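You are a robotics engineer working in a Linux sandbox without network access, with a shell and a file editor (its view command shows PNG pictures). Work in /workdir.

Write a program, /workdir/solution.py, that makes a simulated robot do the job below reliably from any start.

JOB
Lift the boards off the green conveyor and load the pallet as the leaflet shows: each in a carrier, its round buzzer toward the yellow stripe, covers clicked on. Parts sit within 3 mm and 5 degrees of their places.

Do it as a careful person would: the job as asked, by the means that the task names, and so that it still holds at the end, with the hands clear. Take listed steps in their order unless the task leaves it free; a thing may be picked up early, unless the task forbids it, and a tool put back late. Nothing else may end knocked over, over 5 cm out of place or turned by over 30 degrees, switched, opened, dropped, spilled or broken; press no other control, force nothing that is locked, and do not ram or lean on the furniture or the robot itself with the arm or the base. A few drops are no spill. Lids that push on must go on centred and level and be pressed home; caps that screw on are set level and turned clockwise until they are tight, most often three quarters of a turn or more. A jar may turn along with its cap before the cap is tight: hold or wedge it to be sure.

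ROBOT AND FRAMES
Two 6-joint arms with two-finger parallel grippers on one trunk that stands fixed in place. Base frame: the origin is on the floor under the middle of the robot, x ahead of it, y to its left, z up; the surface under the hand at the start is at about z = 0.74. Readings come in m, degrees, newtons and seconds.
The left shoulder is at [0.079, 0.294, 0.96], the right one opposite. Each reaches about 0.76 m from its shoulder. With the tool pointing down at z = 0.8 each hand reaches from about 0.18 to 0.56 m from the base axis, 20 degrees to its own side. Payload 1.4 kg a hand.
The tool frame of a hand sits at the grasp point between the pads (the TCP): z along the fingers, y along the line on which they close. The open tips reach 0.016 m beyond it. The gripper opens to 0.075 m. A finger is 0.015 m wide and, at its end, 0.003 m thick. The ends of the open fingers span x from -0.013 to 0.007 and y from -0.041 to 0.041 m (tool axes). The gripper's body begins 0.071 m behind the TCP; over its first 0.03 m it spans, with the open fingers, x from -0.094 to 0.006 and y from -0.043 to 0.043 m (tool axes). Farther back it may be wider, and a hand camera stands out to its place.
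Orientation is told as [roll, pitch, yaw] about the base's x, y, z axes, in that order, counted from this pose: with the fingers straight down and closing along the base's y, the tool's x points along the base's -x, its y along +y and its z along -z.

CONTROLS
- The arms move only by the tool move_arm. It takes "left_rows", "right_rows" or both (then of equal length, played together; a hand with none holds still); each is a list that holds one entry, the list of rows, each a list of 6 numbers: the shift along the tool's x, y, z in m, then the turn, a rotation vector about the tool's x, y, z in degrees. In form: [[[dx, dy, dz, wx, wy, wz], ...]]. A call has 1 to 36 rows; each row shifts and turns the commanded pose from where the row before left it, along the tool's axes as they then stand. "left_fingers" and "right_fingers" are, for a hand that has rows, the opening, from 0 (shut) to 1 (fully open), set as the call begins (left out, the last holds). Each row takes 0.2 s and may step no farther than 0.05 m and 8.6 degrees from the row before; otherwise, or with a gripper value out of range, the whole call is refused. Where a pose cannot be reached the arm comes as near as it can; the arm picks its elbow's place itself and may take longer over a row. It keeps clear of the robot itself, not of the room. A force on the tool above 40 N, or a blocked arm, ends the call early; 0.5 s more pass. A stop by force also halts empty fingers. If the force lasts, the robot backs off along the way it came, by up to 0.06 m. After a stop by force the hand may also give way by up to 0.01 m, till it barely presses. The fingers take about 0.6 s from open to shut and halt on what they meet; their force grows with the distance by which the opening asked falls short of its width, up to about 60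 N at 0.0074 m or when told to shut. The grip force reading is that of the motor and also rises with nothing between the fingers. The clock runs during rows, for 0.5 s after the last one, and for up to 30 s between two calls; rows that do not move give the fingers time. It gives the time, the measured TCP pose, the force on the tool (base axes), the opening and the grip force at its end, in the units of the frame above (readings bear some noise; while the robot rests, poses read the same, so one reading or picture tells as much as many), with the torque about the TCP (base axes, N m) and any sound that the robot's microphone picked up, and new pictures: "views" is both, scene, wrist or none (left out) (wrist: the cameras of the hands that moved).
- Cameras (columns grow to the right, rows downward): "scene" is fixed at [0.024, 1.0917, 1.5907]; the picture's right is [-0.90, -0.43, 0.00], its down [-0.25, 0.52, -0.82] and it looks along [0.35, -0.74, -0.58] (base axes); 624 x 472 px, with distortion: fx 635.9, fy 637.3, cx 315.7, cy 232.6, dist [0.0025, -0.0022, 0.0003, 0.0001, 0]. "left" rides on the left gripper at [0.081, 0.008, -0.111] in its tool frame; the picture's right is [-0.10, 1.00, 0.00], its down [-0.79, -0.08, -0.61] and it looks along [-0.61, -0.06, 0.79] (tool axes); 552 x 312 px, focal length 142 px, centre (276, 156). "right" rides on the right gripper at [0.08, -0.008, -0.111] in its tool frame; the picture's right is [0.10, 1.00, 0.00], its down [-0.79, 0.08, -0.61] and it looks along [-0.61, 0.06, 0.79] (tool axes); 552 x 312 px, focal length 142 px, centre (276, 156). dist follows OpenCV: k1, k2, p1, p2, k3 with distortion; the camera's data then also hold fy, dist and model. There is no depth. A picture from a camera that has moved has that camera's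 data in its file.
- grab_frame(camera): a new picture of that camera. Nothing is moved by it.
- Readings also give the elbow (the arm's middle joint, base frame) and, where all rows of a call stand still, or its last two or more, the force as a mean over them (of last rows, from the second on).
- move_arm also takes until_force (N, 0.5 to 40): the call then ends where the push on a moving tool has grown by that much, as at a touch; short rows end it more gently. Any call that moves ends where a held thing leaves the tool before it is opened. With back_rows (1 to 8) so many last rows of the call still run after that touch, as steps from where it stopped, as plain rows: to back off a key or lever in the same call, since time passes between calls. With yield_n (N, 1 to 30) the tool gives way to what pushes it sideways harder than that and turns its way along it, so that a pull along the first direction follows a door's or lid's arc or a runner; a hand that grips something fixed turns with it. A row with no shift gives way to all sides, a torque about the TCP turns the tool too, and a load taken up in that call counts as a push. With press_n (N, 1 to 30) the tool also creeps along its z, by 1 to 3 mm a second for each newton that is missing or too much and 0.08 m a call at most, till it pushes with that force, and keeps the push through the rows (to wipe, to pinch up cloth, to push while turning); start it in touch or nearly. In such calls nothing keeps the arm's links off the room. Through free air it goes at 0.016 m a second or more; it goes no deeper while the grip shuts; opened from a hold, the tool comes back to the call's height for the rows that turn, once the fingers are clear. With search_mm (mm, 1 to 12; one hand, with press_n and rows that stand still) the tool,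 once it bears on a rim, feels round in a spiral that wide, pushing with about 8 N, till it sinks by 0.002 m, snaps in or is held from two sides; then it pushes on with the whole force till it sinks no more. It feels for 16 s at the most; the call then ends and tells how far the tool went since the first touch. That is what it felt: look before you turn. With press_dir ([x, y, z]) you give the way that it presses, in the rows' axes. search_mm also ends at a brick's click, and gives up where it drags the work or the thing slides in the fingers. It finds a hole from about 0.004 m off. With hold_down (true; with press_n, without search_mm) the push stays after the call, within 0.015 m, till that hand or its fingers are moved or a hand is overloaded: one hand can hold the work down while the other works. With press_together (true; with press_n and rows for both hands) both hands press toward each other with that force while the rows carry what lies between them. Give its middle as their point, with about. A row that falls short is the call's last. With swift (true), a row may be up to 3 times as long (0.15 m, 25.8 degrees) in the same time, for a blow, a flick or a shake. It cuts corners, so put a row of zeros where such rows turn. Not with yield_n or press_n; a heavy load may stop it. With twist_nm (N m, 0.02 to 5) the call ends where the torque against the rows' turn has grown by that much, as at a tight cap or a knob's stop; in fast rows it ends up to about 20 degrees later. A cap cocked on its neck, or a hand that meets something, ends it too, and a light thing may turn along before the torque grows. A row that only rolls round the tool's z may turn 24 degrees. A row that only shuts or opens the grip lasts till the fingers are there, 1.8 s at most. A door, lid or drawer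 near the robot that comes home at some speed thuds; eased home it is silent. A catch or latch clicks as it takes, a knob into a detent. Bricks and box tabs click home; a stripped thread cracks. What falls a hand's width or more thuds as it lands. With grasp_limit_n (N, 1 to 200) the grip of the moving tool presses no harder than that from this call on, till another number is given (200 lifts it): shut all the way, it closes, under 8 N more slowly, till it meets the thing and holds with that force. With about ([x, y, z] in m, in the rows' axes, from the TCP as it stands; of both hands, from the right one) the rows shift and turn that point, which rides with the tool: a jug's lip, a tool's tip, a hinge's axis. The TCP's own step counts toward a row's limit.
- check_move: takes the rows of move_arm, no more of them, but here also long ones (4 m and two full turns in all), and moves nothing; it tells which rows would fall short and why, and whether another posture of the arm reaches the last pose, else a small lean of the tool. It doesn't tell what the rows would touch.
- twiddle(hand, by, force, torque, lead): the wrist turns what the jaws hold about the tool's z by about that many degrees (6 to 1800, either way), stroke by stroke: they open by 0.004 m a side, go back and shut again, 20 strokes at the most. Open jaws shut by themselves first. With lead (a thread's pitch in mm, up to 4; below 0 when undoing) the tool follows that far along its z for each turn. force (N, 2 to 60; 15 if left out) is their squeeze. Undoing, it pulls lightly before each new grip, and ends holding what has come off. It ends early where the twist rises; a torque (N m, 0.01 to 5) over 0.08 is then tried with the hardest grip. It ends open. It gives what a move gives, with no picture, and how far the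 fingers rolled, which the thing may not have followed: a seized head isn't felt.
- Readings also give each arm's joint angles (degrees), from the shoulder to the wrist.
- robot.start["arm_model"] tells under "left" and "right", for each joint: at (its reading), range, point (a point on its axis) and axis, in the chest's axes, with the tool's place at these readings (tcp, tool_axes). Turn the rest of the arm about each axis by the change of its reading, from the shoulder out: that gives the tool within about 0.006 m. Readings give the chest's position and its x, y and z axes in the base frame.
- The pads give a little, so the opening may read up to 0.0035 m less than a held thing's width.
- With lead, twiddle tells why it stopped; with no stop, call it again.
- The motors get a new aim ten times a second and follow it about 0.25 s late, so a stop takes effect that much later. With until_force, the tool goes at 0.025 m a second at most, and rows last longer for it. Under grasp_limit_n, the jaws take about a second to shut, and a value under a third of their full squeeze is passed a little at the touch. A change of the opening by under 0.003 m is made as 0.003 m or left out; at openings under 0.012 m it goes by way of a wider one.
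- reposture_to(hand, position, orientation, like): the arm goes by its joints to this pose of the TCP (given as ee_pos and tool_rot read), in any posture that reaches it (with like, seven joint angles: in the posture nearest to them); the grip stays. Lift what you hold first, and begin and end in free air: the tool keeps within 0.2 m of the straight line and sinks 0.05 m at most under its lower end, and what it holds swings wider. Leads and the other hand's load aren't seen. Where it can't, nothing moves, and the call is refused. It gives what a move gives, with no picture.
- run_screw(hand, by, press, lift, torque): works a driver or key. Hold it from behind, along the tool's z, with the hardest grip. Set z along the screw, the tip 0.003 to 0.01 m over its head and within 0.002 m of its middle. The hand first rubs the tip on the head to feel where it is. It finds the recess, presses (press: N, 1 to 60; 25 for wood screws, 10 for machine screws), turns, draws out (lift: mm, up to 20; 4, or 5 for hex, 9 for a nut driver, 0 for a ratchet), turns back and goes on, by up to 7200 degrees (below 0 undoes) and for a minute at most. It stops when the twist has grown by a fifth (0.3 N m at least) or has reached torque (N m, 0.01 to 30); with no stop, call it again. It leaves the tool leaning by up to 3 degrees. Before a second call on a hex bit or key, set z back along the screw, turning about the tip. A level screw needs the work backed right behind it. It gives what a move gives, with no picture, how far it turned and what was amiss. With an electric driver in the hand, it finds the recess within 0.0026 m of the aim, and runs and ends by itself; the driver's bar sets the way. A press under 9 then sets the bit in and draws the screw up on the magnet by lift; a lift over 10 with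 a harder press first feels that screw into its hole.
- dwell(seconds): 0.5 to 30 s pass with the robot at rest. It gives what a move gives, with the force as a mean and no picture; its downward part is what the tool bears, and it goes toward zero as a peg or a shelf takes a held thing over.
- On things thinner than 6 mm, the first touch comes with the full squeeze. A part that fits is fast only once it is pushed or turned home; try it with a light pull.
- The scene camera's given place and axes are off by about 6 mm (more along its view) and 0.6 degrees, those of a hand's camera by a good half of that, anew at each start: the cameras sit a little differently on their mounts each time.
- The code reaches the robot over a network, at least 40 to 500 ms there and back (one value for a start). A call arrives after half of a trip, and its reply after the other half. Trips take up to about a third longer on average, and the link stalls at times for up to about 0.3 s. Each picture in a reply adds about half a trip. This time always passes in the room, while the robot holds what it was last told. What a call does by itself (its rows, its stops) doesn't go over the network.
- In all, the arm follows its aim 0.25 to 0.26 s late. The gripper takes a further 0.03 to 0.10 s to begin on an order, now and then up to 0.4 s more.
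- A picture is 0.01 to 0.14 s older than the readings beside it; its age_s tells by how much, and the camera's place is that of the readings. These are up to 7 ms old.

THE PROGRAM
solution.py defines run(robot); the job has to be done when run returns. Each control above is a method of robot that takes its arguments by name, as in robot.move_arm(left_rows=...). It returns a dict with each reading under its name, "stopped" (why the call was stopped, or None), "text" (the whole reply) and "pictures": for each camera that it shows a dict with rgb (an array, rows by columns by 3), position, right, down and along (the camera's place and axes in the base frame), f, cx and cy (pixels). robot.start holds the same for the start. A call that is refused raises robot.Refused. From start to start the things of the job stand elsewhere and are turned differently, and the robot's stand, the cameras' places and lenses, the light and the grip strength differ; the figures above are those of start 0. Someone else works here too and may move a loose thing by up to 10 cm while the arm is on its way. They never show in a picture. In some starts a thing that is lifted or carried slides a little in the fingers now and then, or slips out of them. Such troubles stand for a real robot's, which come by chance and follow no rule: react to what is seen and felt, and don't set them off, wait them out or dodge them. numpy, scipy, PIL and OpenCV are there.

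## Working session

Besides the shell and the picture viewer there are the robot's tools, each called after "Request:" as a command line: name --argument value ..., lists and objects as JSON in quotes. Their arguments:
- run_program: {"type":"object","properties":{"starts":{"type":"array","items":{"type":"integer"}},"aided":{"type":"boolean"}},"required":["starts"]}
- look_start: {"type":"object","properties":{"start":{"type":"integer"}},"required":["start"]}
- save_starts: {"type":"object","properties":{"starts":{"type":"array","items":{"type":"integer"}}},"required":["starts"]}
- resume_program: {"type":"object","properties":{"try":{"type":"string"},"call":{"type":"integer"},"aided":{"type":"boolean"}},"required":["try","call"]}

Start 0 reads:
time_s: 0.0
left_ee_pos: [0.3473, 0.1897, 0.9646]
left_tool_rot: [0.6, -0.1, -0.4]
left_force: [-0.3, 0.6, 0.3]
left_moment: [-0.03, -0.03, 0.02]
left_gripper_width: 0.0751
left_grasp_force: 0.1
left_joint angles: [18.7, 17.0, 0.0, 88.5, 74.6, 90.6, 18.3]
left_elbow: [0.152, 0.2691, 1.213]
right_ee_pos: [0.2755, -0.4361, 0.9601]
right_tool_rot: [0.0, 1.2, -0.5]
right_force: [0.6, 0.4, 0.2]
right_moment: [0.03, -0.01, -0.01]
right_gripper_width: 0.0751
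right_grasp_force: 0.2
right_joint angles: [-27.4, 5.8, 0.0, 103.3, 72.0, 90.5, -26.9]
right_elbow: [0.101, -0.321, 1.223]
chest position: [0.0, 0.0001, 0.9599]
chest axes: [[1.0, 0.0, 0.0], [0.0, 1.0, 0.0], [0.0, 0.0, 1.0]]
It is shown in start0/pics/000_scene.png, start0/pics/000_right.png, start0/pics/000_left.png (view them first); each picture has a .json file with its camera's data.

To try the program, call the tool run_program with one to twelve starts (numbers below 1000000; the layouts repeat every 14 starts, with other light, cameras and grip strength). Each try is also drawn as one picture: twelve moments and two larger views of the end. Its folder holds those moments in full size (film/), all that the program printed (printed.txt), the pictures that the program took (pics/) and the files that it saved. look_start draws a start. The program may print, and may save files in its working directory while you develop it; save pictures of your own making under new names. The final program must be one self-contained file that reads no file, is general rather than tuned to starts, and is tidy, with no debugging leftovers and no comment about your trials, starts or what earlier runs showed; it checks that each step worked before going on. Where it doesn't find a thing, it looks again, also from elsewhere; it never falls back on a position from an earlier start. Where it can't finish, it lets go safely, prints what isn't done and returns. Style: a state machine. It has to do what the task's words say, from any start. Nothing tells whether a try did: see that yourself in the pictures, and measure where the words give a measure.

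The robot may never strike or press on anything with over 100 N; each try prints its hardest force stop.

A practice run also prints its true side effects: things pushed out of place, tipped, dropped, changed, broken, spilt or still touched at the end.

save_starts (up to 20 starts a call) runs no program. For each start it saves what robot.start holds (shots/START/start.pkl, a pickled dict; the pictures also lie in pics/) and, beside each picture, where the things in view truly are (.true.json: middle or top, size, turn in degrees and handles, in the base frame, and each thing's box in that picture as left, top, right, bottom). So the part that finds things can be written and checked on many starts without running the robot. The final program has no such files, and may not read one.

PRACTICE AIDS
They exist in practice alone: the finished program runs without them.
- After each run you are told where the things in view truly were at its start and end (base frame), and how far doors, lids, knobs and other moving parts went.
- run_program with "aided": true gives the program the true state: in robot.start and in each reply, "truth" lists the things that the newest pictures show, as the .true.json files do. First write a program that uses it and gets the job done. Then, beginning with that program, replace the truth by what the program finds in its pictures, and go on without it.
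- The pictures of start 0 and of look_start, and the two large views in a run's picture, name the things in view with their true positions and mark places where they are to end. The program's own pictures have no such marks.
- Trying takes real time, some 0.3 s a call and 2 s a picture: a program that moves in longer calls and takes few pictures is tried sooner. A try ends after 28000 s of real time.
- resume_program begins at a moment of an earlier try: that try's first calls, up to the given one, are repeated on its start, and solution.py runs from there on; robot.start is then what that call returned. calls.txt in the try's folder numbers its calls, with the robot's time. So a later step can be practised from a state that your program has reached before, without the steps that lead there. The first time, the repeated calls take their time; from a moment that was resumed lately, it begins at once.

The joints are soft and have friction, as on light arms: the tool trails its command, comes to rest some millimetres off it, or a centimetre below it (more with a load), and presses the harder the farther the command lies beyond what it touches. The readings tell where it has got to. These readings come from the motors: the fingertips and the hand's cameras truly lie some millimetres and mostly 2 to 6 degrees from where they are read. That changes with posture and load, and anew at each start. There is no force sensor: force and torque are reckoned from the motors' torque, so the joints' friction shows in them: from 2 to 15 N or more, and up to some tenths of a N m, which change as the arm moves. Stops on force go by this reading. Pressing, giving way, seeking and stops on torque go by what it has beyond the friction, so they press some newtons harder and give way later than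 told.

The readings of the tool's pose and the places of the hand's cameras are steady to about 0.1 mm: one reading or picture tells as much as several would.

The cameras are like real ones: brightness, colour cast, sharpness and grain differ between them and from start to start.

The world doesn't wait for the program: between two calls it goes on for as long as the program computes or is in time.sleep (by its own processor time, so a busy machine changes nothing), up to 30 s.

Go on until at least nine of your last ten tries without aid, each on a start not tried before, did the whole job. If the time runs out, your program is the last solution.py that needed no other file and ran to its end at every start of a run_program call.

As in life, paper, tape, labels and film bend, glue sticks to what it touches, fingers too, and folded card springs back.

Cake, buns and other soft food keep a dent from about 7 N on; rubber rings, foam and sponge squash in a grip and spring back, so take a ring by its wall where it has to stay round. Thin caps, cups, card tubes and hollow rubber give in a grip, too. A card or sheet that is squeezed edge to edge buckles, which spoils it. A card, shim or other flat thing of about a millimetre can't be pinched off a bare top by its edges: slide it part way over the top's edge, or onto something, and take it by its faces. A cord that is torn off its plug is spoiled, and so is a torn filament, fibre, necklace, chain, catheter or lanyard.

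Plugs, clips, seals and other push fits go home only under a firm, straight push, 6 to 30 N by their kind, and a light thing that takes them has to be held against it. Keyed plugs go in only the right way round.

```bash
cd /workdir; ls -laR . | head -50; cat start0/pics/*.json; nproc; free -g; python3 --version
```

```text
.:
total 16
drwxr-xr-x  4 agent agent 4096 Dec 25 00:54 .
drwxr-xr-x 22 root  root  4096 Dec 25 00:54 ..
drwxr-xr-x  2 agent agent 4096 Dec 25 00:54 pics
drwxr-xr-x  3 agent agent 4096 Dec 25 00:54 start0

./pics:
total 8
drwxr-xr-x 2 agent agent 4096 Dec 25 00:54 .
drwxr-xr-x 4 agent agent 4096 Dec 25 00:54 ..

./start0:
total 12
drwxr-xr-x 3 agent agent 4096 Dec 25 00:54 .
drwxr-xr-x 4 agent agent 4096 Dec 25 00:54 ..
drwxr-xr-x 2 agent agent 4096 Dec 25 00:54 pics

./start0/pics:
total 952
drwxr-xr-x 2 agent agent   4096 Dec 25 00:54 .
drwxr-xr-x 3 agent agent   4096 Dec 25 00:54 ..
-rw-r--r-- 1 agent agent    199 Jan  1  1970 000_left.json
-rw-r--r-- 1 agent agent 219053 Jan  1  1970 000_left.png
-rw-r--r-- 1 agent agent    193 Jan  1  1970 000_right.json
-rw-r--r-- 1 agent agent 252161 Jan  1  1970 000_right.png
-rw-r--r-- 1 agent agent    276 Jan  1  1970 000_scene.json
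-rw-r--r-- 1 agent agent 476433 Jan  1  1970 000_scene.png
{"position": [0.2665, 0.1976, 1.0741], "right": [0.1043, 0.9944, 0.0116], "down": [0.7848, -0.0895, 0.6132], "along": [0.6109, -0.0548, -0.7898], "f": 142.3, "cx": 276.0, "cy": 156.0, "age_s": 0.029}{"position": [0.1977, -0.4437, 1.0727], "right": [-0.0887, 0.996, 0.0038], "down": [0.8, 0.0689, 0.596], "along": [0.5933, 0.0559, -0.803], "f": 142.3, "cx": 276.0, "cy": 156.0, "age_s": 0.031}{"position": [0.024, 1.0917, 1.5907], "right": [-0.9028, -0.4302, 0.0], "down": [-0.2483, 0.5211, -0.8166], "along": [0.3512, -0.7372, -0.5773], "f": 635.9, "cx": 315.7, "cy": 232.6, "fy": 637.3, "dist": [0.0025, -0.0022, 0.0003, 0.0001, 0], "model": "radial", "age_s": 0.054}2
               total        used        free      shared  buff/cache   available
Mem:               3           0           3           0           0           3
Swap:              0           0           0
Python 3.13.15
```

View /workdir/start0/pics/000_scene.png

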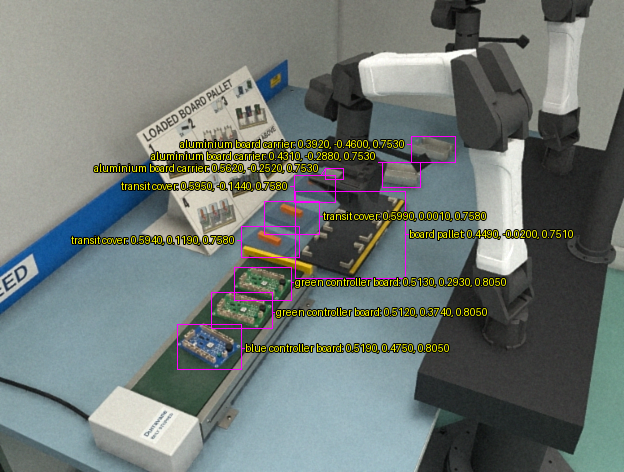

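View /workdir/start0/pics/000_right.png

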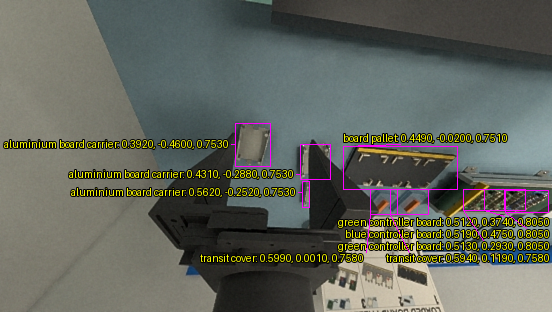

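View /workdir/start0/pics/000_left.png

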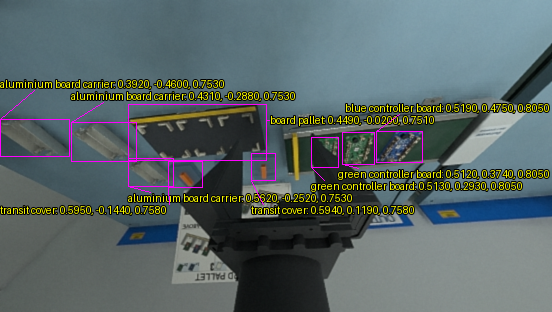

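Request:
save_starts --starts '[0,1,2,3,4,5,6,7,8,9,10,11,12,13]'

```text
shots/0: start.pkl, pics/000_scene.true.json, pics/000_right.true.json, pics/000_left.true.json
shots/1: start.pkl, pics/000_scene.true.json, pics/000_right.true.json, pics/000_left.true.json
shots/2: start.pkl, pics/000_scene.true.json, pics/000_right.true.json, pics/000_left.true.json
shots/3: start.pkl, pics/000_scene.true.json, pics/000_right.true.json, pics/000_left.true.json
shots/4: start.pkl, pics/000_scene.true.json, pics/000_right.true.json, pics/000_left.true.json
shots/5: start.pkl, pics/000_scene.true.json, pics/000_right.true.json, pics/000_left.true.json
shots/6: start.pkl, pics/000_scene.true.json, pics/000_right.true.json, pics/000_left.true.json
shots/7: start.pkl, pics/000_scene.true.json, pics/000_right.true.json, pics/000_left.true.json
shots/8: start.pkl, pics/000_scene.true.json, pics/000_right.true.json, pics/000_left.true.json
shots/9: start.pkl, pics/000_scene.true.json, pics/000_right.true.json, pics/000_left.true.json
shots/10: start.pkl, pics/000_scene.true.json, pics/000_right.true.json, pics/000_left.true.json
shots/11: start.pkl, pics/000_scene.true.json, pics/000_right.true.json, pics/000_left.true.json
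shots/12: start.pkl, pics/000_scene.true.json, pics/000_right.true.json, pics/000_left.true.json
shots/13: start.pkl, pics/000_scene.true.json, pics/000_right.true.json, pics/000_left.true.json
```

```bash
cd /workdir; ls -R shots/0; cat shots/0/pics/000_scene.true.json; echo; python3 -c "
import pickle
d=pickle.load(open('shots/0/start.pkl','rb'))
for k,v in d.items():
    if k=='pictures':
        for c,p in v.items(): print(c,{a:(b if a!='rgb' else b.shape) for a,b in p.items()})
    else: print(k,repr(v))
"
```

```text
shots/0:
pics
start.pkl

shots/0/pics:
000_left.json
000_left.png
000_left.true.json
000_right.json
000_right.png
000_right.true.json
000_scene.json
000_scene.png
000_scene.true.json
{"time_s": 0.0, "things": [{"name": "board pallet", "centre": [0.449, -0.02, 0.751], "size": [0.32, 0.136, 0.022], "yaw": -91.0, "tilt": 0, "foot_top_z": [0.74, 0.762], "box": [295, 191, 405, 278]}, {"name": "aluminium board carrier", "centre": [0.562, -0.252, 0.753], "size": [0.068, 0.1, 0.026], "yaw": -84.0, "tilt": 0, "foot_top_z": [0.74, 0.766], "box": [325, 168, 343, 179]}, {"name": "aluminium board carrier", "centre": [0.431, -0.288, 0.753], "size": [0.068, 0.1, 0.026], "yaw": -82.0, "tilt": 0, "foot_top_z": [0.74, 0.766], "box": [382, 162, 420, 187]}, {"name": "aluminium board carrier", "centre": [0.392, -0.46, 0.753], "size": [0.068, 0.1, 0.026], "yaw": -100.0, "tilt": 0, "foot_top_z": [0.74, 0.766], "box": [411, 136, 455, 162]}, {"name": "green controller board", "centre": [0.512, 0.374, 0.805], "size": [0.062, 0.094, 0.013], "yaw": -87.0, "tilt": 0, "foot_top_z": [0.798, 0.811], "box": [211, 292, 272, 328]}, {"name": "blue controller board", "centre": [0.519, 0.475, 0.805], "size": [0.062, 0.094, 0.013], "yaw": -100.0, "tilt": 0, "foot_top_z": [0.798, 0.811], "box":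 [177, 324, 241, 369]}, {"name": "green controller board", "centre": [0.513, 0.293, 0.805], "size": [0.062, 0.094, 0.013], "yaw": -88.0, "tilt": 0, "foot_top_z": [0.798, 0.811], "box": [234, 267, 291, 300]}, {"name": "transit cover", "centre": [0.594, 0.119, 0.758], "size": [0.073, 0.106, 0.036], "yaw": -98.0, "tilt": 0, "foot_top_z": [0.74, 0.776], "box": [241, 226, 299, 257]}, {"name": "transit cover", "centre": [0.599, 0.001, 0.758], "size": [0.073, 0.106, 0.036], "yaw": -98.0, "tilt": 0, "foot_top_z": [0.74, 0.776], "box": [264, 201, 319, 234]}, {"name": "transit cover", "centre": [0.595, -0.144, 0.758], "size": [0.073, 0.106, 0.036], "yaw": -90.0, "tilt": 0, "foot_top_z": [0.74, 0.776], "box": [294, 175, 335, 202]}]}
stopped None
text 'time_s: 0.0\nleft_ee_pos: [0.3473, 0.1897, 0.9646]\nleft_tool_rot: [0.6, -0.1, -0.4]\nleft_force: [-0.3, 0.6, 0.3]\nleft_moment: [-0.03, -0.03, 0.02]\nleft_gripper_width: 0.0751\nleft_grasp_force: 0.1\nleft_joint angles: [18.7, 17.0, 0.0, 88.5, 74.6, 90.6, 18.3]\nleft_elbow: [0.152, 0.2691, 1.213]\nright_ee_pos: [0.2755, -0.4361, 0.9601]\nright_tool_rot: [0.0, 1.2, -0.5]\nright_force: [0.6, 0.4, 0.2]\nright_moment: [0.03, -0.01, -0.01]\nright_gripper_width: 0.0751\nright_grasp_force: 0.2\nright_joint angles: [-27.4, 5.8, 0.0, 103.3, 72.0, 90.5, -26.9]\nright_elbow: [0.101, -0.321, 1.223]\nchest position: [0.0, 0.0001, 0.9599]\nchest axes: [[1.0, 0.0, 0.0], [0.0, 1.0, 0.0], [0.0, 0.0, 1.0]]'
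time_s 0.0
left_ee_pos [0.3473, 0.1897, 0.9646]
left_tool_rot [0.6, -0.1, -0.4]
left_force [-0.3, 0.6, 0.3]
left_moment [-0.03, -0.03, 0.02]
left_gripper_width 0.0751
left_grasp_force 0.1
left_joint angles [18.7, 17.0, 0.0, 88.5, 74.6, 90.6, 18.3]
left_elbow [0.152, 0.2691, 1.213]
right_ee_pos [0.2755, -0.4361, 0.9601]
right_tool_rot [0.0, 1.2, -0.5]
right_force [0.6, 0.4, 0.2]
right_moment [0.03, -0.01, -0.01]
right_gripper_width 0.0751
right_grasp_force 0.2
right_joint angles [-27.4, 5.8, 0.0, 103.3, 72.0, 90.5, -26.9]
right_elbow [0.101, -0.321, 1.223]
chest position [0.0, 0.0001, 0.9599]
chest axes [[1.0, 0.0, 0.0], [0.0, 1.0, 0.0], [0.0, 0.0, 1.0]]
scene {'position': array([0.024 , 1.0917, 1.5907]), 'right': array([-0.9028, -0.4302,  0.    ]), 'down': array([-0.2483,  0.5211, -0.8166]), 'along': array([ 0.3512, -0.7372, -0.5773]), 'f': 635.9, 'cx': 315.7, 'cy': 232.6, 'fy': 637.3, 'dist': array([ 0.0025, -0.0022,  0.0003,  0.0001,  0.    ]), 'model': 'radial', 'age_s': 0.054, 'rgb': (472, 624, 3)}
right {'position': array([ 0.1977, -0.4437,  1.0727]), 'right': array([-0.0887,  0.996 ,  0.0038]), 'down': array([0.8   , 0.0689, 0.596 ]), 'along': array([ 0.5933,  0.0559, -0.803 ]), 'f': 142.3, 'cx': 276.0, 'cy': 156.0, 'age_s': 0.031, 'rgb': (312, 552, 3)}
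left {'position': array([0.2665, 0.1976, 1.0741]), 'right': array([0.1043, 0.9944, 0.0116]), 'down': array([ 0.7848, -0.0895,  0.6132]), 'along': array([ 0.6109, -0.0548, -0.7898]), 'f': 142.3, 'cx': 276.0, 'cy': 156.0, 'age_s': 0.029, 'rgb': (312, 552, 3)}
arm_model {'left': {'at': [18.75, 16.97, 0.0, 88.51, 74.56, 90.57, 18.32], 'range': [[-148.0, 173.0], [-88.0, 118.0], [0.0, 0.0], [2.0, 175.0], [-88.0, 88.0], [2.0, 178.0], [-118.0, 118.0]], 'point': [[0.06, 0.3, -0.0409], [0.0789, 0.2935, 0.0], [0.0789, 0.2935, 0.0], [0.1519, 0.2688, 0.2525], [0.3906, 0.1878, 0.2449], [0.428, 0.1751, 0.1709], [0.3907, 0.1881, 0.1356]], 'axis': [[0.0, 0.0, -1.0], [0.3214, 0.9469, 0.0], [0.0, 0.0, 0.0], [0.3214, 0.9469, 0.0], [0.3214, 0.9469, 0.0], [0.9469, -0.3214, -0.0006], [-0.0026, -0.0097, 1.0]], 'slides': [False, False, False, False, False, False, False], 'tcp': [0.3471, 0.1897, 0.0045], 'tool_axes': [[-1.0, 0.0074, -0.0026], [0.0074, 0.9999, 0.0097], [0.0026, 0.0097, -1.0]]}, 'right': {'at': [-27.41, 5.76, 0.0, 103.29, 71.99, 90.55, -26.86], 'range': [[-148.0, 173.0], [-88.0, 118.0], [0.0, 0.0], [2.0, 175.0], [-88.0, 88.0], [2.0, 178.0], [-118.0, 118.0]], 'point': [[0.06, -0.3, -0.0409], [0.0778, -0.3092, 0.0], [0.0778, -0.3092, 0.0], [0.1013, -0.3214, 0.2627], [0.3243, -0.437, 0.2394], [0.3581, -0.4546, 0.1647], [0.3223, -0.4364, 0.1301]], 'axis': [[0.0, 0.0, 1.0], [0.4604, 0.8877, 0.0], [0.0, 0.0, 0.0], [0.4604, 0.8877, 0.0], [0.4604, 0.8877, 0.0], [-0.8876, 0.4603, 0.0182], [-0.0206, -0.0001, -0.9998]], 'slides': [False, False, False, False, False, False, False], 'tcp': [0.2756, -0.436, 0.0001], 'tool_axes': [[-0.9997, 0.0095, 0.0206], [0.0095, 1.0, -0.0003], [-0.0206, -0.0001, -0.9998]]}}
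```

```bash
cd /workdir; python3 -c "
import json,pickle
for s in range(14):
    d=pickle.load(open(f'shots/{s}/start.pkl','rb'))
    print('---',s,d['left_ee_pos'],d['right_ee_pos'],d['scene']['position'] if 'scene' in d else d['pictures']['scene']['position'], d['chest position'])
    seen={}
    for c in ['scene','left','right']:
        for t in json.load(open(f'shots/{s}/pics/000_{c}.true.json'))['things']:
            seen[(t['name'],tuple(t['centre']))]=t
    for k,t in sorted(seen.items()):
        print('  ',t['name'],t['centre'],t['size'],t['yaw'],t['foot_top_z'], {a:b for a,b in t.items() if a not in ('name','centre','size','yaw','foot_top_z','box','tilt')})
"
python3 -c "
from PIL import Image
for g in range(4):
    ims=[Image.open(f'/workdir/shots/{s}/pics/000_scene.png') for s in range(g*4,min(14,g*4+4))]
    W=max(i.width for i in ims);H=max(i.height for i in ims)
    m=Image.new('RGB',(2*W,2*H))
    for k,i in enumerate(ims): m.paste(i,((k%2)*W,(k//2)*H))
    m.save(f'/tmp/m{g}.png')
"
```

```text
--- 0 [0.3473, 0.1897, 0.9646] [0.2755, -0.4361, 0.9601] [0.024  1.0917 1.5907] [0.0, 0.0001, 0.9599]
   aluminium board carrier [0.392, -0.46, 0.753] [0.068, 0.1, 0.026] -100.0 [0.74, 0.766] {}
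   aluminium board carrier [0.431, -0.288, 0.753] [0.068, 0.1, 0.026] -82.0 [0.74, 0.766] {}
   aluminium board carrier [0.562, -0.252, 0.753] [0.068, 0.1, 0.026] -84.0 [0.74, 0.766] {}
   blue controller board [0.519, 0.475, 0.805] [0.062, 0.094, 0.013] -100.0 [0.798, 0.811] {}
   board pallet [0.449, -0.02, 0.751] [0.32, 0.136, 0.022] -91.0 [0.74, 0.762] {}
   green controller board [0.512, 0.374, 0.805] [0.062, 0.094, 0.013] -87.0 [0.798, 0.811] {}
   green controller board [0.513, 0.293, 0.805] [0.062, 0.094, 0.013] -88.0 [0.798, 0.811] {}
   transit cover [0.594, 0.119, 0.758] [0.073, 0.106, 0.036] -98.0 [0.74, 0.776] {}
   transit cover [0.595, -0.144, 0.758] [0.073, 0.106, 0.036] -90.0 [0.74, 0.776] {}
   transit cover [0.599, 0.001, 0.758] [0.073, 0.106, 0.036] -98.0 [0.74, 0.776] {}
--- 1 [0.248, 0.4805, 0.9618] [0.2743, -0.4434, 0.9623] [ 0.1138 -0.0461  1.8265] [-0.0, -0.0002, 0.9599]
   aluminium board carrier [0.413, -0.387, 0.753] [0.068, 0.1, 0.026] -63.0 [0.74, 0.766] {}
   aluminium board carrier [0.51, -0.251, 0.753] [0.068, 0.1, 0.026] -93.0 [0.74, 0.766] {}
   aluminium board carrier [0.566, -0.355, 0.753] [0.068, 0.1, 0.026] -82.0 [0.74, 0.766] {}
   blue controller board [0.519, 0.47, 0.805] [0.062, 0.094, 0.013] -90.0 [0.798, 0.811] {}
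   board pallet [0.407, -0.01, 0.751] [0.32, 0.136, 0.022] -105.0 [0.74, 0.762] {}
   green controller board [0.508, 0.367, 0.805] [0.062, 0.094, 0.013] -83.0 [0.798, 0.811] {}
   green controller board [0.513, 0.26, 0.805] [0.062, 0.094, 0.013] -93.0 [0.798, 0.811] {}
   transit cover [0.6, 0.128, 0.758] [0.073, 0.106, 0.036] -83.0 [0.74, 0.776] {}
   transit cover [0.602, -0.13, 0.758] [0.073, 0.106, 0.036] -111.0 [0.74, 0.776] {}
   transit cover [0.604, 0.02, 0.758] [0.073, 0.106, 0.036] -94.0 [0.74, 0.776] {}
--- 2 [0.3045, 0.1324, 1.0056] [0.2787, -0.4425, 0.9619] [0.083  0.1383 2.2207] [-0.0001, -0.0001, 0.9601]
   aluminium board carrier [0.485, -0.348, 0.753] [0.068, 0.1, 0.026] -81.0 [0.74, 0.766] {}
   aluminium board carrier [0.531, -0.24, 0.753] [0.068, 0.1, 0.026] -105.0 [0.74, 0.766] {}
   aluminium board carrier [0.628, -0.458, 0.753] [0.068, 0.1, 0.026] -59.0 [0.74, 0.766] {}
   blue controller board [0.521, 0.496, 0.805] [0.062, 0.094, 0.013] -96.0 [0.798, 0.811] {}
   board pallet [0.417, 0.015, 0.751] [0.32, 0.136, 0.022] -102.0 [0.74, 0.762] {}
   green controller board [0.52, 0.275, 0.805] [0.062, 0.094, 0.013] -93.0 [0.798, 0.811] {}
   green controller board [0.521, 0.363, 0.805] [0.062, 0.094, 0.013] -79.0 [0.798, 0.811] {}
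   transit cover [0.61, 0.107, 0.758] [0.073, 0.106, 0.036] -112.0 [0.74, 0.776] {}
   transit cover [0.643, -0.017, 0.758] [0.073, 0.106, 0.036] -86.0 [0.74, 0.776] {}
   transit cover [0.646, -0.122, 0.758] [0.073, 0.106, 0.036] -101.0 [0.74, 0.776] {}
--- 3 [0.247, 0.4868, 0.9616] [0.2764, -0.4417, 0.962] [ 0.0709 -0.2718  2.1659] [0.0001, 0.0, 0.9599]
   aluminium board carrier [0.387, -0.392, 0.753] [0.068, 0.1, 0.026] -57.0 [0.74, 0.766] {}
   aluminium board carrier [0.461, -0.255, 0.753] [0.068, 0.1, 0.026] -88.0 [0.74, 0.766] {}
   aluminium board carrier [0.529, -0.347, 0.753] [0.068, 0.1, 0.026] -82.0 [0.74, 0.766] {}
   blue controller board [0.522, 0.512, 0.805] [0.062, 0.094, 0.013] -97.0 [0.798, 0.811] {}
   board pallet [0.408, 0.0, 0.751] [0.32, 0.136, 0.022] -85.0 [0.74, 0.762] {}
   green controller board [0.523, 0.368, 0.805] [0.062, 0.094, 0.013] -85.0 [0.798, 0.811] {}
   green controller board [0.534, 0.274, 0.805] [0.062, 0.094, 0.013] -93.0 [0.798, 0.811] {}
   transit cover [0.584, -0.118, 0.758] [0.073, 0.106, 0.036] -105.0 [0.74, 0.776] {}
   transit cover [0.596, 0.157, 0.758] [0.073, 0.106, 0.036] -96.0 [0.74, 0.776] {}
   transit cover [0.612, 0.016, 0.758] [0.073, 0.106, 0.036] -66.0 [0.74, 0.776] {}
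--- 4 [0.2919, 0.1602, 1.0018] [0.2744, -0.4456, 0.9617] [-0.0563  0.1454  2.1626] [0.0002, 0.0, 0.9599]
   aluminium board carrier [0.433, -0.464, 0.753] [0.068, 0.1, 0.026] -94.0 [0.74, 0.766] {}
   aluminium board carrier [0.535, -0.24, 0.753] [0.068, 0.1, 0.026] -94.0 [0.74, 0.766] {}
   aluminium board carrier [0.541, -0.344, 0.753] [0.068, 0.1, 0.026] -91.0 [0.74, 0.766] {}
   blue controller board [0.517, 0.493, 0.805] [0.062, 0.094, 0.013] -105.0 [0.798, 0.811] {}
   board pallet [0.413, -0.017, 0.751] [0.32, 0.136, 0.022] -93.0 [0.74, 0.762] {}
   green controller board [0.511, 0.28, 0.805] [0.062, 0.094, 0.013] -91.0 [0.798, 0.811] {}
   green controller board [0.521, 0.369, 0.805] [0.062, 0.094, 0.013] -80.0 [0.798, 0.811] {}
   transit cover [0.568, -0.113, 0.758] [0.073, 0.106, 0.036] -83.0 [0.74, 0.776] {}
   transit cover [0.59, 0.092, 0.758] [0.073, 0.106, 0.036] -80.0 [0.74, 0.776] {}
   transit cover [0.6, -0.013, 0.758] [0.073, 0.106, 0.036] -92.0 [0.74, 0.776] {}
--- 5 [0.2489, 0.4777, 0.9622] [0.2732, -0.4434, 0.9937] [ 0.1639 -0.2625  1.8344] [0.0001, -0.0001, 0.9601]
   aluminium board carrier [0.459, -0.244, 0.753] [0.068, 0.1, 0.026] -102.0 [0.74, 0.766] {}
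   aluminium board carrier [0.46, -0.465, 0.753] [0.068, 0.1, 0.026] -104.0 [0.74, 0.766] {}
   aluminium board carrier [0.532, -0.345, 0.753] [0.068, 0.1, 0.026] -92.0 [0.74, 0.766] {}
   blue controller board [0.516, 0.486, 0.805] [0.062, 0.094, 0.013] -99.0 [0.798, 0.811] {}
   board pallet [0.461, -0.018, 0.751] [0.32, 0.136, 0.022] -89.0 [0.74, 0.762] {}
   green controller board [0.512, 0.26, 0.805] [0.062, 0.094, 0.013] -90.0 [0.798, 0.811] {}
   green controller board [0.521, 0.364, 0.805] [0.062, 0.094, 0.013] -84.0 [0.798, 0.811] {}
   transit cover [0.609, -0.146, 0.758] [0.073, 0.106, 0.036] -95.0 [0.74, 0.776] {}
   transit cover [0.61, 0.012, 0.758] [0.073, 0.106, 0.036] -105.0 [0.74, 0.776] {}
   transit cover [0.61, 0.121, 0.758] [0.073, 0.106, 0.036] -98.0 [0.74, 0.776] {}
--- 6 [0.3293, 0.2202, 0.9951] [0.3124, -0.1096, 0.9653] [ 0.2968 -0.7227  1.4277] [0.0, -0.0, 0.9599]
   aluminium board carrier [0.428, -0.343, 0.753] [0.068, 0.1, 0.026] -126.0 [0.74, 0.766] {}
   aluminium board carrier [0.429, -0.233, 0.753] [0.068, 0.1, 0.026] -89.0 [0.74, 0.766] {}
   aluminium board carrier [0.591, -0.227, 0.753] [0.068, 0.1, 0.026] -60.0 [0.74, 0.766] {}
   blue controller board [0.512, 0.489, 0.805] [0.062, 0.094, 0.013] -96.0 [0.798, 0.811] {}
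   board pallet [0.434, 0.032, 0.751] [0.32, 0.136, 0.022] -100.0 [0.74, 0.762] {}
   green controller board [0.51, 0.369, 0.805] [0.062, 0.094, 0.013] -81.0 [0.798, 0.811] {}
   green controller board [0.522, 0.284, 0.805] [0.062, 0.094, 0.013] -91.0 [0.798, 0.811] {}
   transit cover [0.601, 0.092, 0.758] [0.073, 0.106, 0.036] -81.0 [0.74, 0.776] {}
   transit cover [0.608, -0.006, 0.758] [0.073, 0.106, 0.036] -89.0 [0.74, 0.776] {}
   transit cover [0.611, -0.106, 0.758] [0.073, 0.106, 0.036] -89.0 [0.74, 0.776] {}
--- 7 [0.2448, 0.4805, 1.0234] [0.279, -0.4426, 1.0253] [0.2252 0.6346 1.6521] [-0.0, 0.0002, 0.9599]
   aluminium board carrier [0.411, -0.457, 0.753] [0.068, 0.1, 0.026] -105.0 [0.74, 0.766] {}
   aluminium board carrier [0.421, -0.238, 0.753] [0.068, 0.1, 0.026] -75.0 [0.74, 0.766] {}
   aluminium board carrier [0.567, -0.356, 0.753] [0.068, 0.1, 0.026] -97.0 [0.74, 0.766] {}
   blue controller board [0.516, 0.473, 0.805] [0.062, 0.094, 0.013] -102.0 [0.798, 0.811] {}
   board pallet [0.423, 0.015, 0.751] [0.32, 0.136, 0.022] -103.0 [0.74, 0.762] {}
   green controller board [0.52, 0.37, 0.805] [0.062, 0.094, 0.013] -84.0 [0.798, 0.811] {}
   green controller board [0.529, 0.277, 0.805] [0.062, 0.094, 0.013] -93.0 [0.798, 0.811] {}
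   transit cover [0.61, -0.159, 0.758] [0.073, 0.106, 0.036] -57.0 [0.74, 0.776] {}
   transit cover [0.613, -0.006, 0.758] [0.073, 0.106, 0.036] -92.0 [0.74, 0.776] {}
   transit cover [0.619, 0.103, 0.758] [0.073, 0.106, 0.036] -66.0 [0.74, 0.776] {}
--- 8 [0.3383, 0.2038, 0.9646] [0.2788, -0.4407, 0.9625] [0.1013 0.3649 2.1693] [0.0001, -0.0003, 0.9599]
   aluminium board carrier [0.482, -0.489, 0.753] [0.068, 0.1, 0.026] -119.0 [0.74, 0.766] {}
   aluminium board carrier [0.485, -0.241, 0.753] [0.068, 0.1, 0.026] -90.0 [0.74, 0.766] {}
   aluminium board carrier [0.52, -0.344, 0.753] [0.068, 0.1, 0.026] -104.0 [0.74, 0.766] {}
   blue controller board [0.514, 0.476, 0.805] [0.062, 0.094, 0.013] -89.0 [0.798, 0.811] {}
   board pallet [0.43, 0.021, 0.751] [0.32, 0.136, 0.022] -105.0 [0.74, 0.762] {}
   green controller board [0.52, 0.275, 0.805] [0.062, 0.094, 0.013] -93.0 [0.798, 0.811] {}
   green controller board [0.521, 0.366, 0.805] [0.062, 0.094, 0.013] -80.0 [0.798, 0.811] {}
   transit cover [0.608, -0.114, 0.758] [0.073, 0.106, 0.036] -87.0 [0.74, 0.776] {}
   transit cover [0.61, -0.007, 0.758] [0.073, 0.106, 0.036] -89.0 [0.74, 0.776] {}
   transit cover [0.61, 0.095, 0.758] [0.073, 0.106, 0.036] -90.0 [0.74, 0.776] {}
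--- 9 [0.3152, 0.241, 1.0254] [0.2841, -0.4299, 0.9628] [ 0.3124 -0.1183  1.855 ] [-0.0001, 0.0002, 0.96]
   aluminium board carrier [0.408, -0.391, 0.753] [0.068, 0.1, 0.026] -64.0 [0.74, 0.766] {}
   aluminium board carrier [0.457, -0.223, 0.753] [0.068, 0.1, 0.026] -100.0 [0.74, 0.766] {}
   aluminium board carrier [0.591, -0.249, 0.753] [0.068, 0.1, 0.026] -94.0 [0.74, 0.766] {}
   blue controller board [0.515, 0.449, 0.805] [0.062, 0.094, 0.013] -88.0 [0.798, 0.811] {}
   board pallet [0.429, 0.019, 0.751] [0.32, 0.136, 0.022] -78.0 [0.74, 0.762] {}
   green controller board [0.508, 0.277, 0.805] [0.062, 0.094, 0.013] -95.0 [0.798, 0.811] {}
   green controller board [0.528, 0.363, 0.805] [0.062, 0.094, 0.013] -86.0 [0.798, 0.811] {}
   transit cover [0.6, -0.1, 0.758] [0.073, 0.106, 0.036] -89.0 [0.74, 0.776] {}
   transit cover [0.61, 0.142, 0.758] [0.073, 0.106, 0.036] -108.0 [0.74, 0.776] {}
   transit cover [0.638, -0.005, 0.758] [0.073, 0.106, 0.036] -96.0 [0.74, 0.776] {}
--- 10 [0.3146, 0.2357, 0.9666] [0.286, -0.4283, 1.0066] [0.2304 0.1857 1.8502] [0.0, 0.0001, 0.9599]
   aluminium board carrier [0.381, -0.244, 0.753] [0.068, 0.1, 0.026] -72.0 [0.74, 0.766] {}
   aluminium board carrier [0.524, -0.238, 0.753] [0.068, 0.1, 0.026] -122.0 [0.74, 0.766] {}
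   aluminium board carrier [0.525, -0.352, 0.753] [0.068, 0.1, 0.026] -78.0 [0.74, 0.766] {}
   blue controller board [0.525, 0.484, 0.805] [0.062, 0.094, 0.013] -93.0 [0.798, 0.811] {}
   board pallet [0.422, 0.036, 0.751] [0.32, 0.136, 0.022] -80.0 [0.74, 0.762] {}
   green controller board [0.52, 0.275, 0.805] [0.062, 0.094, 0.013] -93.0 [0.798, 0.811] {}
   green controller board [0.52, 0.37, 0.805] [0.062, 0.094, 0.013] -84.0 [0.798, 0.811] {}
   transit cover [0.589, 0.097, 0.758] [0.073, 0.106, 0.036] -96.0 [0.74, 0.776] {}
   transit cover [0.608, -0.006, 0.758] [0.073, 0.106, 0.036] -89.0 [0.74, 0.776] {}
   transit cover [0.609, -0.1, 0.758] [0.073, 0.106, 0.036] -95.0 [0.74, 0.776] {}
--- 11 [0.3221, 0.2298, 0.9643] [0.2791, -0.4342, 0.9974] [0.2213 0.1581 1.8999] [0.0001, 0.0, 0.9598]
   aluminium board carrier [0.408, -0.236, 0.753] [0.068, 0.1, 0.026] -126.0 [0.74, 0.766] {}
   aluminium board carrier [0.426, -0.491, 0.753] [0.068, 0.1, 0.026] -77.0 [0.74, 0.766] {}
   aluminium board carrier [0.581, -0.288, 0.753] [0.068, 0.1, 0.026] -59.0 [0.74, 0.766] {}
   blue controller board [0.52, 0.496, 0.805] [0.062, 0.094, 0.013] -103.0 [0.798, 0.811] {}
   board pallet [0.429, 0.033, 0.751] [0.32, 0.136, 0.022] -95.0 [0.74, 0.762] {}
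   green controller board [0.52, 0.275, 0.805] [0.062, 0.094, 0.013] -93.0 [0.798, 0.811] {}
   green controller board [0.529, 0.367, 0.805] [0.062, 0.094, 0.013] -89.0 [0.798, 0.811] {}
   transit cover [0.591, -0.119, 0.758] [0.073, 0.106, 0.036] -96.0 [0.74, 0.776] {}
   transit cover [0.604, 0.131, 0.758] [0.073, 0.106, 0.036] -90.0 [0.74, 0.776] {}
   transit cover [0.613, -0.018, 0.758] [0.073, 0.106, 0.036] -84.0 [0.74, 0.776] {}
--- 12 [0.3054, 0.1333, 0.9648] [0.3131, -0.111, 0.9649] [ 0.2794 -0.0071  1.8512] [0.0, -0.0001, 0.96]
   aluminium board carrier [0.421, -0.3, 0.753] [0.068, 0.1, 0.026] -69.0 [0.74, 0.766] {}
   aluminium board carrier [0.593, -0.372, 0.753] [0.068, 0.1, 0.026] -100.0 [0.74, 0.766] {}
   aluminium board carrier [0.603, -0.227, 0.753] [0.068, 0.1, 0.026] -89.0 [0.74, 0.766] {}
   blue controller board [0.52, 0.465, 0.805] [0.062, 0.094, 0.013] -97.0 [0.798, 0.811] {}
   board pallet [0.431, -0.02, 0.751] [0.32, 0.136, 0.022] -99.0 [0.74, 0.762] {}
   green controller board [0.508, 0.28, 0.805] [0.062, 0.094, 0.013] -91.0 [0.798, 0.811] {}
   green controller board [0.53, 0.369, 0.805] [0.062, 0.094, 0.013] -82.0 [0.798, 0.811] {}
   transit cover [0.597, -0.12, 0.758] [0.073, 0.106, 0.036] -89.0 [0.74, 0.776] {}
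   transit cover [0.598, 0.113, 0.758] [0.073, 0.106, 0.036] -96.0 [0.74, 0.776] {}
   transit cover [0.61, -0.017, 0.758] [0.073, 0.106, 0.036] -89.0 [0.74, 0.776] {}
--- 13 [0.2365, 0.4922, 1.0241] [0.3162, -0.1005, 0.9653] [0.3643 0.7199 1.6213] [-0.0002, -0.0001, 0.9599]
   aluminium board carrier [0.4, -0.284, 0.753] [0.068, 0.1, 0.026] -122.0 [0.74, 0.766] {}
   aluminium board carrier [0.467, -0.445, 0.753] [0.068, 0.1, 0.026] -55.0 [0.74, 0.766] {}
   aluminium board carrier [0.58, -0.237, 0.753] [0.068, 0.1, 0.026] -109.0 [0.74, 0.766] {}
   blue controller board [0.529, 0.496, 0.805] [0.062, 0.094, 0.013] -97.0 [0.798, 0.811] {}
   board pallet [0.411, 0.021, 0.751] [0.32, 0.136, 0.022] -106.0 [0.74, 0.762] {}
   green controller board [0.512, 0.369, 0.805] [0.062, 0.094, 0.013] -81.0 [0.798, 0.811] {}
   green controller board [0.52, 0.275, 0.805] [0.062, 0.094, 0.013] -93.0 [0.798, 0.811] {}
   transit cover [0.595, 0.038, 0.758] [0.073, 0.106, 0.036] -83.0 [0.74, 0.776] {}
   transit cover [0.603, -0.076, 0.758] [0.073, 0.106, 0.036] -97.0 [0.74, 0.776] {}
   transit cover [0.608, 0.154, 0.758] [0.073, 0.106, 0.036] -93.0 [0.74, 0.776] {}
```

View /tmp/m0.png

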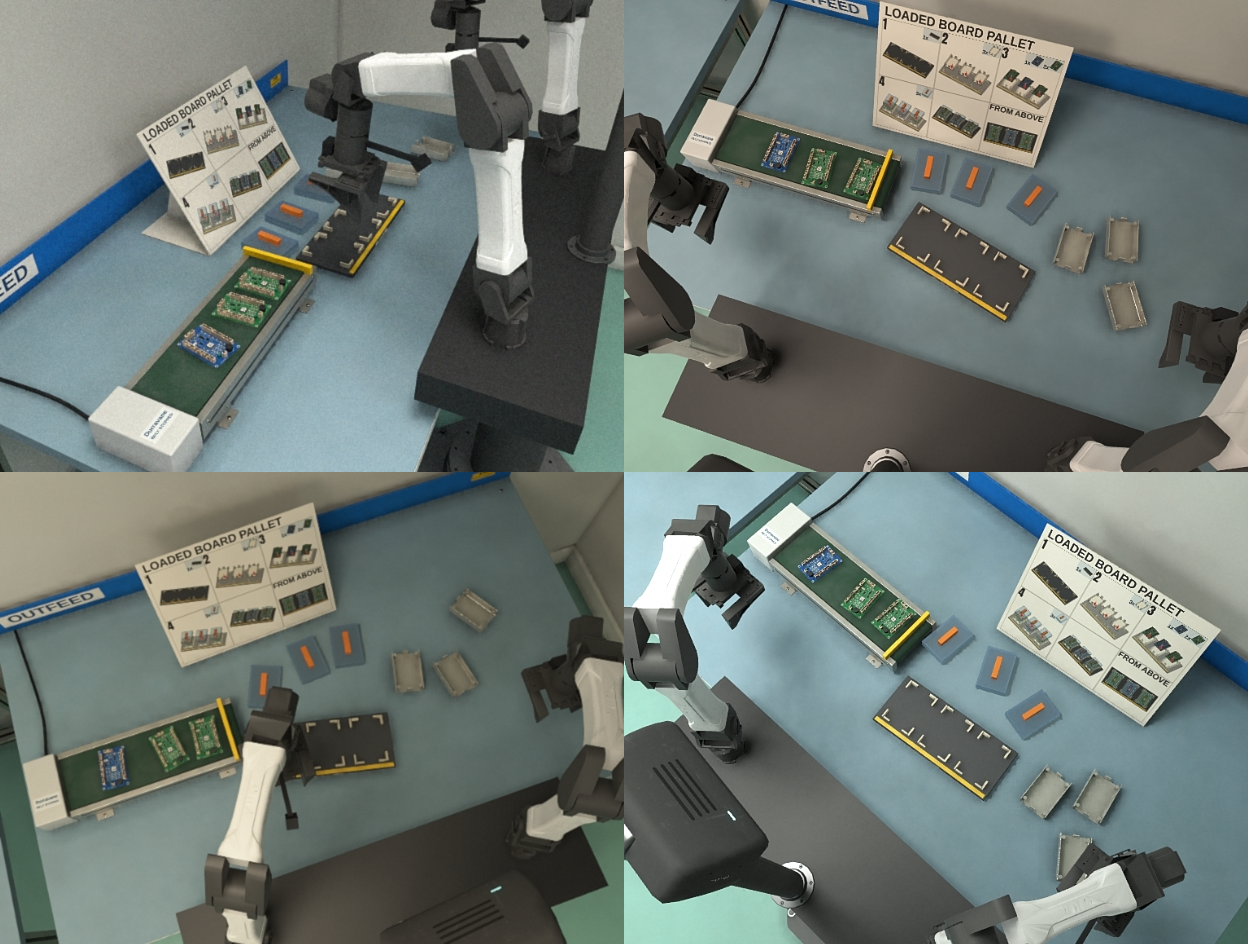

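```bash
cd /workdir; python3 -c "
from PIL import Image
a=Image.open('shots/1/pics/000_scene.png').crop((240,0,460,175)).resize((1320,1050),Image.LANCZOS); a.save('/tmp/a.png')
"
```

```text
(no output)
```

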